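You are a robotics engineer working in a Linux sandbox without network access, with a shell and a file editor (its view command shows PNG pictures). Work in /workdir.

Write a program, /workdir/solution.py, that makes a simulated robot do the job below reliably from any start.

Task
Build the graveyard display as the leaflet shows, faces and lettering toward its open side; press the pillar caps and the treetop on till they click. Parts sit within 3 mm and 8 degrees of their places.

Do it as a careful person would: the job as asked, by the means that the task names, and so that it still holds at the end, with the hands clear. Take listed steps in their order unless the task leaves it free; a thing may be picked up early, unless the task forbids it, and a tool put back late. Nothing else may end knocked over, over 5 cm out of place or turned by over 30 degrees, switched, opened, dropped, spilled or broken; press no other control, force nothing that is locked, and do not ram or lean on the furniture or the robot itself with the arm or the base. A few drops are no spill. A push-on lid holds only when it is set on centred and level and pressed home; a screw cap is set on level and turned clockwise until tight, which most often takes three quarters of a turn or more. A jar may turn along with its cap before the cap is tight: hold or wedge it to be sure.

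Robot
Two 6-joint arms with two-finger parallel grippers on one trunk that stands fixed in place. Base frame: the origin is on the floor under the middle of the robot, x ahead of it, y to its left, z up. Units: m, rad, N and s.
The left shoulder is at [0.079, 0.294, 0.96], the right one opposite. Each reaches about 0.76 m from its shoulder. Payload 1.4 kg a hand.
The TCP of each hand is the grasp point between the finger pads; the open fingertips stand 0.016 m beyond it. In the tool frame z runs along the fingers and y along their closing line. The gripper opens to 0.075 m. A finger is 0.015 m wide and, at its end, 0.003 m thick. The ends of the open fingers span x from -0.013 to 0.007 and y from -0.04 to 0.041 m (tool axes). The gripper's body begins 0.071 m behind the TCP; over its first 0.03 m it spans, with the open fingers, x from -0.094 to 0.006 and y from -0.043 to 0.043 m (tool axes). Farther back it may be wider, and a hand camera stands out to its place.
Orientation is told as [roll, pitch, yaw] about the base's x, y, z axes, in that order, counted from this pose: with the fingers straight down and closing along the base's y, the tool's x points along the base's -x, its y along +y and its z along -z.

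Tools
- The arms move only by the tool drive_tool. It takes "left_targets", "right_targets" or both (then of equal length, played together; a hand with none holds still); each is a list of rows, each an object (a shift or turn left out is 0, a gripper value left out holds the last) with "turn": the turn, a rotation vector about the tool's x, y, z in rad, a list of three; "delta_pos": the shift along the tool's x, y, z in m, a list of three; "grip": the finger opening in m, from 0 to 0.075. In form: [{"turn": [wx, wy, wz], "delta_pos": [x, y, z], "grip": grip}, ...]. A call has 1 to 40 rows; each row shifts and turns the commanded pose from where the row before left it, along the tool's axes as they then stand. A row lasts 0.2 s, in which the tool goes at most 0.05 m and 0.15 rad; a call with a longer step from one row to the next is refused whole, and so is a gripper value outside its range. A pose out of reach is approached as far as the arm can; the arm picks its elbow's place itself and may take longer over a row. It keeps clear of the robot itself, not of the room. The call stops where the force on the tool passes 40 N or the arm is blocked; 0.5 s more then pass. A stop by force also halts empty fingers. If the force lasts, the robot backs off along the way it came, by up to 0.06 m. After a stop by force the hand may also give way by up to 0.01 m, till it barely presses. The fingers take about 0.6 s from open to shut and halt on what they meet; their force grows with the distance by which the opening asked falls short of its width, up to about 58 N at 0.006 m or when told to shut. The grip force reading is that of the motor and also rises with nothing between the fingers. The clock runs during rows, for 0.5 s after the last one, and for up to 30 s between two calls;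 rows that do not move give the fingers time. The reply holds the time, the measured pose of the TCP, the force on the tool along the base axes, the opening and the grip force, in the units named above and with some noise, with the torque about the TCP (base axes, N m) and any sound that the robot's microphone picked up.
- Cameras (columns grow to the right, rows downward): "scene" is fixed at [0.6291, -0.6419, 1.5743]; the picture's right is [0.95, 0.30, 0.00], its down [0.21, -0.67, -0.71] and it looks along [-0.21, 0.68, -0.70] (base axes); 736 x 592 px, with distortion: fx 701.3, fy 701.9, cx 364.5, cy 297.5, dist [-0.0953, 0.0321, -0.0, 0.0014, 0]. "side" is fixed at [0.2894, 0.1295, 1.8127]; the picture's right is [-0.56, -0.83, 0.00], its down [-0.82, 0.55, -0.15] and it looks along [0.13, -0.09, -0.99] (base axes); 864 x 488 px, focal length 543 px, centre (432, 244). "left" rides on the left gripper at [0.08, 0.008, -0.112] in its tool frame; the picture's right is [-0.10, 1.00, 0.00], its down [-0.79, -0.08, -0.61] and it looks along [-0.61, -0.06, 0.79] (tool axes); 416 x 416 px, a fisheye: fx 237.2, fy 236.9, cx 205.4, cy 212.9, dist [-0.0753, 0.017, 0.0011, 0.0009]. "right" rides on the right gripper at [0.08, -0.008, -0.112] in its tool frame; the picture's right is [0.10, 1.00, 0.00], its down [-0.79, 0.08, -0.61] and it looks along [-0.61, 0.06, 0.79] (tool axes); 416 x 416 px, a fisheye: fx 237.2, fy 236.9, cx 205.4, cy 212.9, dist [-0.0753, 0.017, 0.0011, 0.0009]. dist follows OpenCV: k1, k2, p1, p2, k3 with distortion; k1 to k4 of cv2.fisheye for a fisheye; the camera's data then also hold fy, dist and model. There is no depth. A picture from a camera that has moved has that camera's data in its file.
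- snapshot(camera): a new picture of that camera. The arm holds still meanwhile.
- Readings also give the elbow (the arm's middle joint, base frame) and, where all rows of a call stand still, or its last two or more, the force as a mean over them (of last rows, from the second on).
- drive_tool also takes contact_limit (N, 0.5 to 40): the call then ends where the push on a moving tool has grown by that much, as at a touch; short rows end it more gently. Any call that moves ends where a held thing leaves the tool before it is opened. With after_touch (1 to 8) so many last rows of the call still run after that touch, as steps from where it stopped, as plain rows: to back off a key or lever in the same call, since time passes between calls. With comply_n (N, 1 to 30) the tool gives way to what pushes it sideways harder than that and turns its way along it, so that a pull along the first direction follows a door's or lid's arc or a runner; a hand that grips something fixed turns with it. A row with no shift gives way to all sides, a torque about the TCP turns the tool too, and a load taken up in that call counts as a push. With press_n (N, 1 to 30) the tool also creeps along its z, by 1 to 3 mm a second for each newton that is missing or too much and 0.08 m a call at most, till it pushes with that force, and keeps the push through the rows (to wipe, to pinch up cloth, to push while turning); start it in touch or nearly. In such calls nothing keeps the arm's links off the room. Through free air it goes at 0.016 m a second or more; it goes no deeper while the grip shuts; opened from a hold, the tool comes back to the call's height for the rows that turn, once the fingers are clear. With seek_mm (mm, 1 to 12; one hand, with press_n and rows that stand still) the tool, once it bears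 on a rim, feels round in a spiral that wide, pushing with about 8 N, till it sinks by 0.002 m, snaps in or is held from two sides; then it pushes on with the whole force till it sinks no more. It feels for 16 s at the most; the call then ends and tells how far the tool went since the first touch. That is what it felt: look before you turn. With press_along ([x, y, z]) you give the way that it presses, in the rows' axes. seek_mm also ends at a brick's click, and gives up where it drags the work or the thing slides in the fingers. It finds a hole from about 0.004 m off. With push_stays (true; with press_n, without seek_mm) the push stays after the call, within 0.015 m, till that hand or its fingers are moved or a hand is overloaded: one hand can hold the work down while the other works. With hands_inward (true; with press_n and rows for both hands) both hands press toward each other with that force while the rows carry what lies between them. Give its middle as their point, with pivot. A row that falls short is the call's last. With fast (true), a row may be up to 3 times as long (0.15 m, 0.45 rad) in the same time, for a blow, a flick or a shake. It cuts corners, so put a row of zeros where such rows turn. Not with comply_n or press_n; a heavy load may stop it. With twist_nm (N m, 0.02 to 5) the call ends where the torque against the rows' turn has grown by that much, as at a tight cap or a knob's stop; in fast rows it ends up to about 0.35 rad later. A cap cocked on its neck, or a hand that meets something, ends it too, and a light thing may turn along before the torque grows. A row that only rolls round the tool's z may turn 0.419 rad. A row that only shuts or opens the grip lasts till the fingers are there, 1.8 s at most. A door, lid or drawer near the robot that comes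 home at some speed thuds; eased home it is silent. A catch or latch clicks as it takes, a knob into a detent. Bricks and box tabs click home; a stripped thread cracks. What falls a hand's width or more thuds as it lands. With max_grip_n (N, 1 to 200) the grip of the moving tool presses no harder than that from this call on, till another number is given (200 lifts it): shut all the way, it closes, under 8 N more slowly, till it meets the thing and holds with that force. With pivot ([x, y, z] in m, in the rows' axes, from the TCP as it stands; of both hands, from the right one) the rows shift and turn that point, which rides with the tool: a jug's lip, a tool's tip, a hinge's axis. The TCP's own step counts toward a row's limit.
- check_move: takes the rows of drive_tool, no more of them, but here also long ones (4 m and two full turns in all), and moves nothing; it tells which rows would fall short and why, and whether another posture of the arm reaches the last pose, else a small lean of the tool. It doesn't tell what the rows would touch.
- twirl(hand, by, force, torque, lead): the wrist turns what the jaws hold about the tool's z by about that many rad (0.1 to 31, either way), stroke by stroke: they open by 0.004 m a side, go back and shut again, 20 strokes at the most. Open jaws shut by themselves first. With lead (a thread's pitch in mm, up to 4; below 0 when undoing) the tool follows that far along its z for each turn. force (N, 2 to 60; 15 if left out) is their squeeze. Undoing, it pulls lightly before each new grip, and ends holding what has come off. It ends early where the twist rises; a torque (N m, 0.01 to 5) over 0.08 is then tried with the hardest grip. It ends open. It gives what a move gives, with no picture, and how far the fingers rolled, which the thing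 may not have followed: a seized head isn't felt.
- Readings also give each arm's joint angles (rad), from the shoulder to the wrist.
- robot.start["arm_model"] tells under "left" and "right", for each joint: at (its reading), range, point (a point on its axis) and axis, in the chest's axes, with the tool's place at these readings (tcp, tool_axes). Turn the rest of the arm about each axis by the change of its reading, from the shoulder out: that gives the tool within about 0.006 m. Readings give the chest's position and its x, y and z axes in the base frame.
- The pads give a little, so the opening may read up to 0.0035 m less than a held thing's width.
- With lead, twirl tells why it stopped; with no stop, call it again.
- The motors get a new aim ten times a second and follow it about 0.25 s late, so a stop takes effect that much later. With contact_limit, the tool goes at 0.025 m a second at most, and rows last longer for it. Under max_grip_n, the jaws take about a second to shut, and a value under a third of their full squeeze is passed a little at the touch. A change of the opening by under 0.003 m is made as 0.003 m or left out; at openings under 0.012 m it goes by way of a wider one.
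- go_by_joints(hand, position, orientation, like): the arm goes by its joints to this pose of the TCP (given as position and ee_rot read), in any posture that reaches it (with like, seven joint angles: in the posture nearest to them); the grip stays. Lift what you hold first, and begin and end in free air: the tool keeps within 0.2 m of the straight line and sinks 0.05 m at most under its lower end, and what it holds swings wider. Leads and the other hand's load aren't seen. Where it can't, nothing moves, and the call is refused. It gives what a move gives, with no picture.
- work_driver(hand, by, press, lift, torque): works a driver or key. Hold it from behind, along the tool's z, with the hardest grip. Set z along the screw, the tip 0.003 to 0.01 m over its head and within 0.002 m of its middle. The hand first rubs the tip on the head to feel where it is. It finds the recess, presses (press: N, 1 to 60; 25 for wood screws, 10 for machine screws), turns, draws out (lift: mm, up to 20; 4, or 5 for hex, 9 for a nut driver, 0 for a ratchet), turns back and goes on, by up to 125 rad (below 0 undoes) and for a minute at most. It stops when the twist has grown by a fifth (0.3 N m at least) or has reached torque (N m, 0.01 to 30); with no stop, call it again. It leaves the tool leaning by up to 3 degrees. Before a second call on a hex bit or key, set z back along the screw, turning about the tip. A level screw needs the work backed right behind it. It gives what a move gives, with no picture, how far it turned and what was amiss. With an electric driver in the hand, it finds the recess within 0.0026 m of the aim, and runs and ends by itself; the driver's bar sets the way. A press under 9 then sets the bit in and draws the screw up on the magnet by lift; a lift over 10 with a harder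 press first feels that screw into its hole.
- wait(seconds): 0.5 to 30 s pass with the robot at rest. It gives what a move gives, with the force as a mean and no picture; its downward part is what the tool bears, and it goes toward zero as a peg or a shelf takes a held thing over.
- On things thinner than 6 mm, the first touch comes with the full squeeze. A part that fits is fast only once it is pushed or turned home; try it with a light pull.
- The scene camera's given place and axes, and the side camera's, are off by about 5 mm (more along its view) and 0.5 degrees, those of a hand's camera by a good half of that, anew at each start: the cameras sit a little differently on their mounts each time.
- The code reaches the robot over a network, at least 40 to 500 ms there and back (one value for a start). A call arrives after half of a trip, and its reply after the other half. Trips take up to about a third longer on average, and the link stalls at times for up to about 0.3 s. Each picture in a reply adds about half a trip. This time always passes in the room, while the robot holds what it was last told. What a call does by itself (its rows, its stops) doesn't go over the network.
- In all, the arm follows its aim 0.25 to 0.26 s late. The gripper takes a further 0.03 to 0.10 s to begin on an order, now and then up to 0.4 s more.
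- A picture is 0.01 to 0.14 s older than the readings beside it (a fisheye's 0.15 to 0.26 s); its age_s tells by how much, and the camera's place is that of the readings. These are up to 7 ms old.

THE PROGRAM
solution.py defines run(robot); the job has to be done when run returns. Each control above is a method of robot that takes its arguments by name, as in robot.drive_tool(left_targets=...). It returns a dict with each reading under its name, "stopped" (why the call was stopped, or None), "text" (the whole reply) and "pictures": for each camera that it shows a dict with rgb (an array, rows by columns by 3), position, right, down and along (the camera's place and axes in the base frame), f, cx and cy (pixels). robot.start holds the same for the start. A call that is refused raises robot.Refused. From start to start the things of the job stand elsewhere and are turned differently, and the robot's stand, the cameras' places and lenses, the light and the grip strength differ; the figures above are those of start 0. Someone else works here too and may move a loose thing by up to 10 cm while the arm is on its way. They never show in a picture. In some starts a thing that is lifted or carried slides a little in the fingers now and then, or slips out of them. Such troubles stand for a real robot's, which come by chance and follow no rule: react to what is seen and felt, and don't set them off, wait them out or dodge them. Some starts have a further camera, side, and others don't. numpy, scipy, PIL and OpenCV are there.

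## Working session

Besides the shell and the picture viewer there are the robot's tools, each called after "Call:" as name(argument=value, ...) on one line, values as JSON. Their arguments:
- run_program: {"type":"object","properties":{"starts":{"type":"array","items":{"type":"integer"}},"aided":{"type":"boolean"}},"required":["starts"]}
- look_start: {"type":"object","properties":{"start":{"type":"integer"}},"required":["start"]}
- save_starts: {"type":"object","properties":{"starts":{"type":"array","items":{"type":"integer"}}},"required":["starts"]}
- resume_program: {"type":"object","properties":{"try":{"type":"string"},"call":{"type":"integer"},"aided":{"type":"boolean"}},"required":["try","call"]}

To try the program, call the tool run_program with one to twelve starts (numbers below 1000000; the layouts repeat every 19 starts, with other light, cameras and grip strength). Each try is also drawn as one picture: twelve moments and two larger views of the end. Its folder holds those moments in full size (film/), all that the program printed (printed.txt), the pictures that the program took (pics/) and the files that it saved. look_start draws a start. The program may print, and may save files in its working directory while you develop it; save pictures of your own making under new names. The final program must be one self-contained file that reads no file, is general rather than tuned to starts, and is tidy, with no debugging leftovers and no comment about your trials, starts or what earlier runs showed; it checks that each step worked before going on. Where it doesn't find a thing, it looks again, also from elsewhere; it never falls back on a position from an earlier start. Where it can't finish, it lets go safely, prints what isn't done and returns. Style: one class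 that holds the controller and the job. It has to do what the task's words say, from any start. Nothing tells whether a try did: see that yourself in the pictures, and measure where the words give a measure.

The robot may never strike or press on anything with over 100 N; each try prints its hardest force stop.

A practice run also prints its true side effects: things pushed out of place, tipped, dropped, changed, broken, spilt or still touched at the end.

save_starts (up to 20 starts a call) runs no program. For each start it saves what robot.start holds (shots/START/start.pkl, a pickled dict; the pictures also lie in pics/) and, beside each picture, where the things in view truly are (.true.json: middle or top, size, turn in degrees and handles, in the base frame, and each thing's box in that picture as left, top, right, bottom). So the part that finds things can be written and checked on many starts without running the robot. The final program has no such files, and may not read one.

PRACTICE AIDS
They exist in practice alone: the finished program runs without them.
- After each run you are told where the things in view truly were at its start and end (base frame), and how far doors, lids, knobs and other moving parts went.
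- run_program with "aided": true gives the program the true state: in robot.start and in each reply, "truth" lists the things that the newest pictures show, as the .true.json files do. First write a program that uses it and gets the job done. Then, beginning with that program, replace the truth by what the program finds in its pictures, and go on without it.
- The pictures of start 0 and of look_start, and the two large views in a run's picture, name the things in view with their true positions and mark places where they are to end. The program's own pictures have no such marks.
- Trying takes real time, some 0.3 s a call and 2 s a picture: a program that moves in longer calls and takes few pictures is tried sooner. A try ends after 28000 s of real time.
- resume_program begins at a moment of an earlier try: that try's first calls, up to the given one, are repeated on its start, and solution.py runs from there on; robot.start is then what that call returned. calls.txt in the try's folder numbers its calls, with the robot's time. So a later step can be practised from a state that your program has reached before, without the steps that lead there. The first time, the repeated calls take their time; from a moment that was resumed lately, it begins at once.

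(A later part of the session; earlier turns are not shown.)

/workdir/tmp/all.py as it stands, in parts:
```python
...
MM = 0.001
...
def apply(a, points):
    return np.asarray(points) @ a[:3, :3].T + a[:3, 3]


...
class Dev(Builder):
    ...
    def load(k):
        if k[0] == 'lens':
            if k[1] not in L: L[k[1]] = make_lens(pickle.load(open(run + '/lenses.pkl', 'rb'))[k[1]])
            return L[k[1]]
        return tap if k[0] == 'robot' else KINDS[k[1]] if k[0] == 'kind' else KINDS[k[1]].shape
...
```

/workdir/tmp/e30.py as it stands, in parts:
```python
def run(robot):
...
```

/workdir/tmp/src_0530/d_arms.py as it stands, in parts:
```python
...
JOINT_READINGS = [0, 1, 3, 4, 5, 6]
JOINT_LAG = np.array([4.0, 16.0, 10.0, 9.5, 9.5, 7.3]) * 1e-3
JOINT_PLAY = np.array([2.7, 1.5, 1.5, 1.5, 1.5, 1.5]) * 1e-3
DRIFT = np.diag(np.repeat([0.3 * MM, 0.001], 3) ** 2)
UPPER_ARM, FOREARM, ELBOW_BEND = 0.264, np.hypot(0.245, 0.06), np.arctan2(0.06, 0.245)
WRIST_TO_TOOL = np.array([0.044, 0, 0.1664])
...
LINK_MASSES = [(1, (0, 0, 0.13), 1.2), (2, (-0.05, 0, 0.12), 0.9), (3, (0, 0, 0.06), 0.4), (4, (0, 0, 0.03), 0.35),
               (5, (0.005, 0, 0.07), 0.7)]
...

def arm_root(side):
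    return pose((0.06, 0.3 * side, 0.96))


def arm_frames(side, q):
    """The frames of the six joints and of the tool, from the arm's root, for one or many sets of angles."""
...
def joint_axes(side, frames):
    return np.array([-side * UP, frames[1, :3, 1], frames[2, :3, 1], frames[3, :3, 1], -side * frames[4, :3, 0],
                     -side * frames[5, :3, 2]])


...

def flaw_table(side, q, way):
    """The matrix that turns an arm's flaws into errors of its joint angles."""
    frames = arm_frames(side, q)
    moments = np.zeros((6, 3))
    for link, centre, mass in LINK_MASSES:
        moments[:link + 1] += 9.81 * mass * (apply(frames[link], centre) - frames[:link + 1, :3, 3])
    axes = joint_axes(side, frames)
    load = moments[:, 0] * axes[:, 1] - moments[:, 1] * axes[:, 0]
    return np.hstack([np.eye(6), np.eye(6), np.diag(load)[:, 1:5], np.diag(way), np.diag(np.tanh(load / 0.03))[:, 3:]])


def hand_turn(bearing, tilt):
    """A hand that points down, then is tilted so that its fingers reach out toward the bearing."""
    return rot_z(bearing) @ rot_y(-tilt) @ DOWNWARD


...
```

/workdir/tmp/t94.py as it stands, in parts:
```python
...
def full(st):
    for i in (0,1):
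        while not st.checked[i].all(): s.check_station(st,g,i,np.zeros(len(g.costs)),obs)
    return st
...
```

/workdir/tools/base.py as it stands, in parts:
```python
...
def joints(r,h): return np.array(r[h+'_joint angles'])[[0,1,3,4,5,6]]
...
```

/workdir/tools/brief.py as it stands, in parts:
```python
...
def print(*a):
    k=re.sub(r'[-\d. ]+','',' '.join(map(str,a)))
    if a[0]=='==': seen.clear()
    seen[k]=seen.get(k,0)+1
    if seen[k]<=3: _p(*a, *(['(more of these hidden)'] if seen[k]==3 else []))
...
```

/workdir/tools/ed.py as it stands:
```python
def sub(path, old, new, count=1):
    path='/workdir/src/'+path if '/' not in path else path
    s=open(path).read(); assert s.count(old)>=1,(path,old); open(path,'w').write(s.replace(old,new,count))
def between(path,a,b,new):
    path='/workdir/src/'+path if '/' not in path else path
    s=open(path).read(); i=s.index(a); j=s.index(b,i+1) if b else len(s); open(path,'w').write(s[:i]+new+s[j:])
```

View /workdir/tmp/a.png

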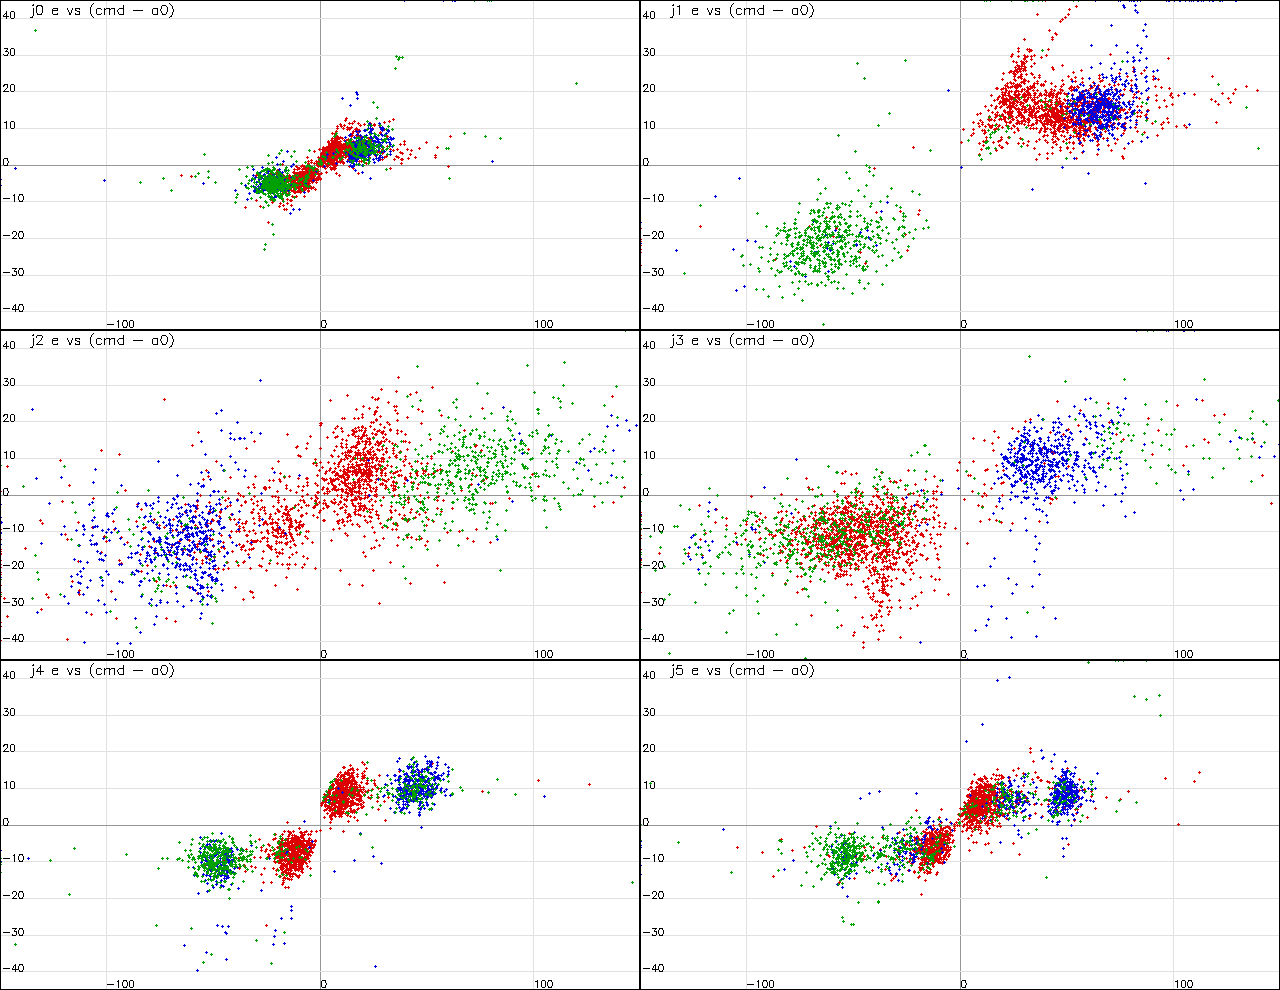

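```bash
cd /workdir && cat > tmp/t115.py <<'E'
import numpy as np,pickle
np.set_printoptions(precision=1,suppress=True,linewidth=200)
R=[r for r in pickle.load(open('tmp/R2.pkl','rb')) if r['k'] in (1,3,5,6,7,9,11,12,13,15)]
kinds={'travel r0':lambda r:len(r['path'])>9 and r['rest']==0,'travel r3':lambda r:len(r['path'])>9 and r['rest']==3,'g4r1':lambda r:len(r['path'])==4 and r['rest']==1,'g4r3':lambda r:len(r['path'])==4 and r['rest']==3,'g5r3':lambda r:len(r['path'])==5 and r['rest']==3,'g8':lambda r:len(r['path'])==8,'g3r0':lambda r:len(r['path'])==3}
for name,sel in kinds.items():
    S=[r for r in R if sel(r)]; e=np.array([r['e']-r['G']@r['D'] for r in S])*1e3; run=np.array([r['path'][-1]-r['a0'] if len(r['path'])<10 else r['run_'] for r in S])*1e3; L=np.array([r['load'] for r in S])
    e[:,1]*=15/(4+1*L[:,1])
    print(name,len(S))
    for s in (1,-1):
        for lo,hi in ((3,8),(8,20),(20,9999)):
            out=[]
            for j in range(6):
                m=(run[:,j]*s>lo)&(run[:,j]*s<=hi); out.append('%6.1f±%3.1f'%(np.median(e[m,j]),1.48*np.median(np.abs(e[m,j]-np.median(e[m,j])))) if m.sum()>14 else ' '*10)
            if ''.join(out).strip(): print('   %+d %2d'%(s,lo),' '.join(out))
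E
python tmp/t115.py
```

```text
travel r0 66
   +1 20                          6.7±5.1    8.2±4.1    7.1±3.2    7.8±3.0
   -1 20   -2.7±3.5  -19.7±6.7                         -7.7±2.7   -6.7±4.7
travel r3 359
   +1  8    1.3±1.6                                                       
   +1 20    4.0±1.9   15.1±3.8    4.9±5.4    9.7±6.6    8.6±3.2    7.5±3.6
   -1  8   -3.0±2.6                                                       
   -1 20   -4.3±1.7  -21.3±3.8  -11.4±6.0   -8.8±5.7   -7.5±2.9   -7.3±3.1
g4r1 623
   +1  3    3.4±2.4   15.8±4.2    4.8±5.8               8.5±2.5    6.2±2.9
   +1  8    3.7±1.9   18.1±3.8    6.6±5.7               8.1±2.4    8.1±2.7
   +1 20    4.7±2.1   16.3±3.6    5.7±5.3   15.2±6.7               8.5±4.3
   -1  3   -4.2±1.5              -6.3±4.6  -13.3±8.1   -8.7±2.8   -6.6±2.7
   -1  8   -5.1±1.7              -9.9±6.3  -11.5±7.6   -8.2±2.9   -6.3±2.9
   -1 20                        -12.6±7.2  -11.2±5.5                      
g4r3 106
   +1  8                                                           8.2±2.1
   +1 20    3.8±1.0               7.6±5.1    9.9±6.1               9.3±2.2
   -1  3   -4.1±1.2                                                       
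   -1 20   -4.7±0.9  -22.1±3.9  -11.7±4.2                         -6.5±3.8
g5r3 104
   +1 20                                     9.9±5.1                      
   -1 20             -23.1±3.4  -11.5±6.1                                 
g8 267
   +1  8    3.9±1.5                          7.7±3.7               6.8±2.3
   +1 20              16.3±3.6               9.5±5.5   10.0±2.7    8.6±3.0
   -1  8   -4.7±1.4                                                       
   -1 20   -6.1±1.3             -13.1±6.4             -10.5±3.2   -8.4±3.4
g3r0 268
   +1  8    4.0±1.6                                                       
   +1 20    4.5±1.8               8.3±5.6    9.6±5.0    9.9±3.0    7.5±2.2
   -1  8   -5.1±1.4                                               -6.7±2.3
   -1 20   -5.1±2.2  -24.0±3.8   -6.9±9.4  -13.1±5.5   -9.4±2.9   -7.7±2.6
```

```bash
cd /workdir && cp -r src tmp/src_0600 && grep -n "JOINT_LAG\|DRIFT\|\.doubt\b\|\.command" src/*.py tools/*.py | grep -v "^src/e_core" ; PYTHONPATH=tools python - <<'E'
from ed import *
sub('src/d_arms.py','''JOINT_LAG = np.array([4.0, 16.0, 10.0, 9.5, 9.5, 7.3]) * 1e-3
''','''JOINT_LAG = np.array([4.3, 18.0, 9.0, 10.5, 8.8, 7.6]) * 1e-3
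''')
sub('src/d_arms.py','''DRIFT = np.diag(np.repeat([0.3 * MM, 0.001], 3) ** 2)
''','''AIM_NOISE = np.diag(np.repeat([0.5 * MM, 0.0025], 3) ** 2)
''')
sub('src/d_arms.py','''

def arm_root(side):''','''
# How far a joint trails its command, in mrad: friction at no load and per N m, and sag per N m of the three pitch joints.
FRICTION = np.array([(4.3, 4.5, 3.5, 10.3, 8.3, 7.6), (0, 1.32, 1.1, 0.5, 4, 0)]) * 1e-3
LAG_MEANS = np.r_[np.ones(6), -0.3e-3, -0.55e-3, -2e-3]
LAG_SPREADS = np.r_[np.full(6, 0.13), 0.2e-3, 0.4e-3, 3e-3]


def arm_root(side):''')
between('src/d_arms.py','def flaw_table(side, q, way):','def hand_turn(','''def joint_loads(side, q):
    frames = arm_frames(side, q)
    moments = np.zeros((6, 3))
    for link, centre, mass in LINK_MASSES:
        moments[:link + 1] += 9.81 * mass * (apply(frames[link], centre) - frames[:link + 1, :3, 3])
    axes = joint_axes(side, frames)
    return moments[:, 0] * axes[:, 1] - moments[:, 1] * axes[:, 0]


def flaw_table(side, q, way):
    """The matrix that turns an arm's flaws into errors of its joint angles."""
    load = joint_loads(side, q)
    return np.hstack([np.eye(6), np.eye(6), np.diag(load)[:, 1:5], np.diag(way), np.diag(np.tanh(load / 0.03))[:, 3:]])


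def lag_table(side, q, way):
    """The matrix that turns an arm's lags into the lead that each joint's command needs."""
    load = joint_loads(side, q)
    return np.hstack([np.diag(way * (FRICTION[0] + FRICTION[1] * np.abs(load))), np.diag(load)[:, 1:4]])


''')
E
cat tools/ed.py; sed -n '/^def flaw_table/,/^def lever/p' src/d_arms.py
```

```text
src/d_arms.py:6:JOINT_LAG = np.array([4.0, 16.0, 10.0, 9.5, 9.5, 7.3]) * 1e-3
src/d_arms.py:8:DRIFT = np.diag(np.repeat([0.3 * MM, 0.001], 3) ** 2)
src/h_handle.py:123:            self.send(arm, [arm.command] * 3, grip=0, max_grip_n=200)
tools/dev.py:34:        a0, c0 = arm.angles.copy(), arm.command.copy(); s.sent = []
tools/dev.py:36:        with open('moves.pkl', 'ab') as f: pickle.dump(dict(n=s.robot.n, side=arm.side, a0=a0, c0=c0, path=np.array(path), sent=np.array(s.sent), a1=arm.angles.copy(), c1=arm.command.copy(), rest=rest, free=free, stopped=r['stopped'], force=arm.force, held=bool(arm.held)), f)
tools/dry.py:6:        arm.angles=arm.command=path[-1]; s.robot.n+=1
tools/dry.py:37:        a.doubt=DRIFT
tools/dry.py:38:        if 'fixed' in run: a.angles=a.command=s.readings_for(a,pose((0.28,0.45*a.side,0.98),hand_turn(0,15*DEG))); a.parked=True
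def sub(path, old, new, count=1):
    path='/workdir/src/'+path if '/' not in path else path
    s=open(path).read(); assert s.count(old)>=1,(path,old); open(path,'w').write(s.replace(old,new,count))
def between(path,a,b,new):
    path='/workdir/src/'+path if '/' not in path else path
    s=open(path).read(); i=s.index(a); j=s.index(b,i+1) if b else len(s); open(path,'w').write(s[:i]+new+s[j:])
def flaw_table(side, q, way):
    """The matrix that turns an arm's flaws into errors of its joint angles."""
    load = joint_loads(side, q)
    return np.hstack([np.eye(6), np.eye(6), np.diag(load)[:, 1:5], np.diag(way), np.diag(np.tanh(load / 0.03))[:, 3:]])


def lag_table(side, q, way):
    """The matrix that turns an arm's lags into the lead that each joint's command needs."""
    load = joint_loads(side, q)
    return np.hstack([np.diag(way * (FRICTION[0] + FRICTION[1] * np.abs(load))), np.diag(load)[:, 1:4]])


def hand_turn(bearing, tilt):
    """A hand that points down, then is tilted so that its fingers reach out toward the bearing."""
    return rot_z(bearing) @ rot_y(-tilt) @ DOWNWARD


def lever(offset):
```

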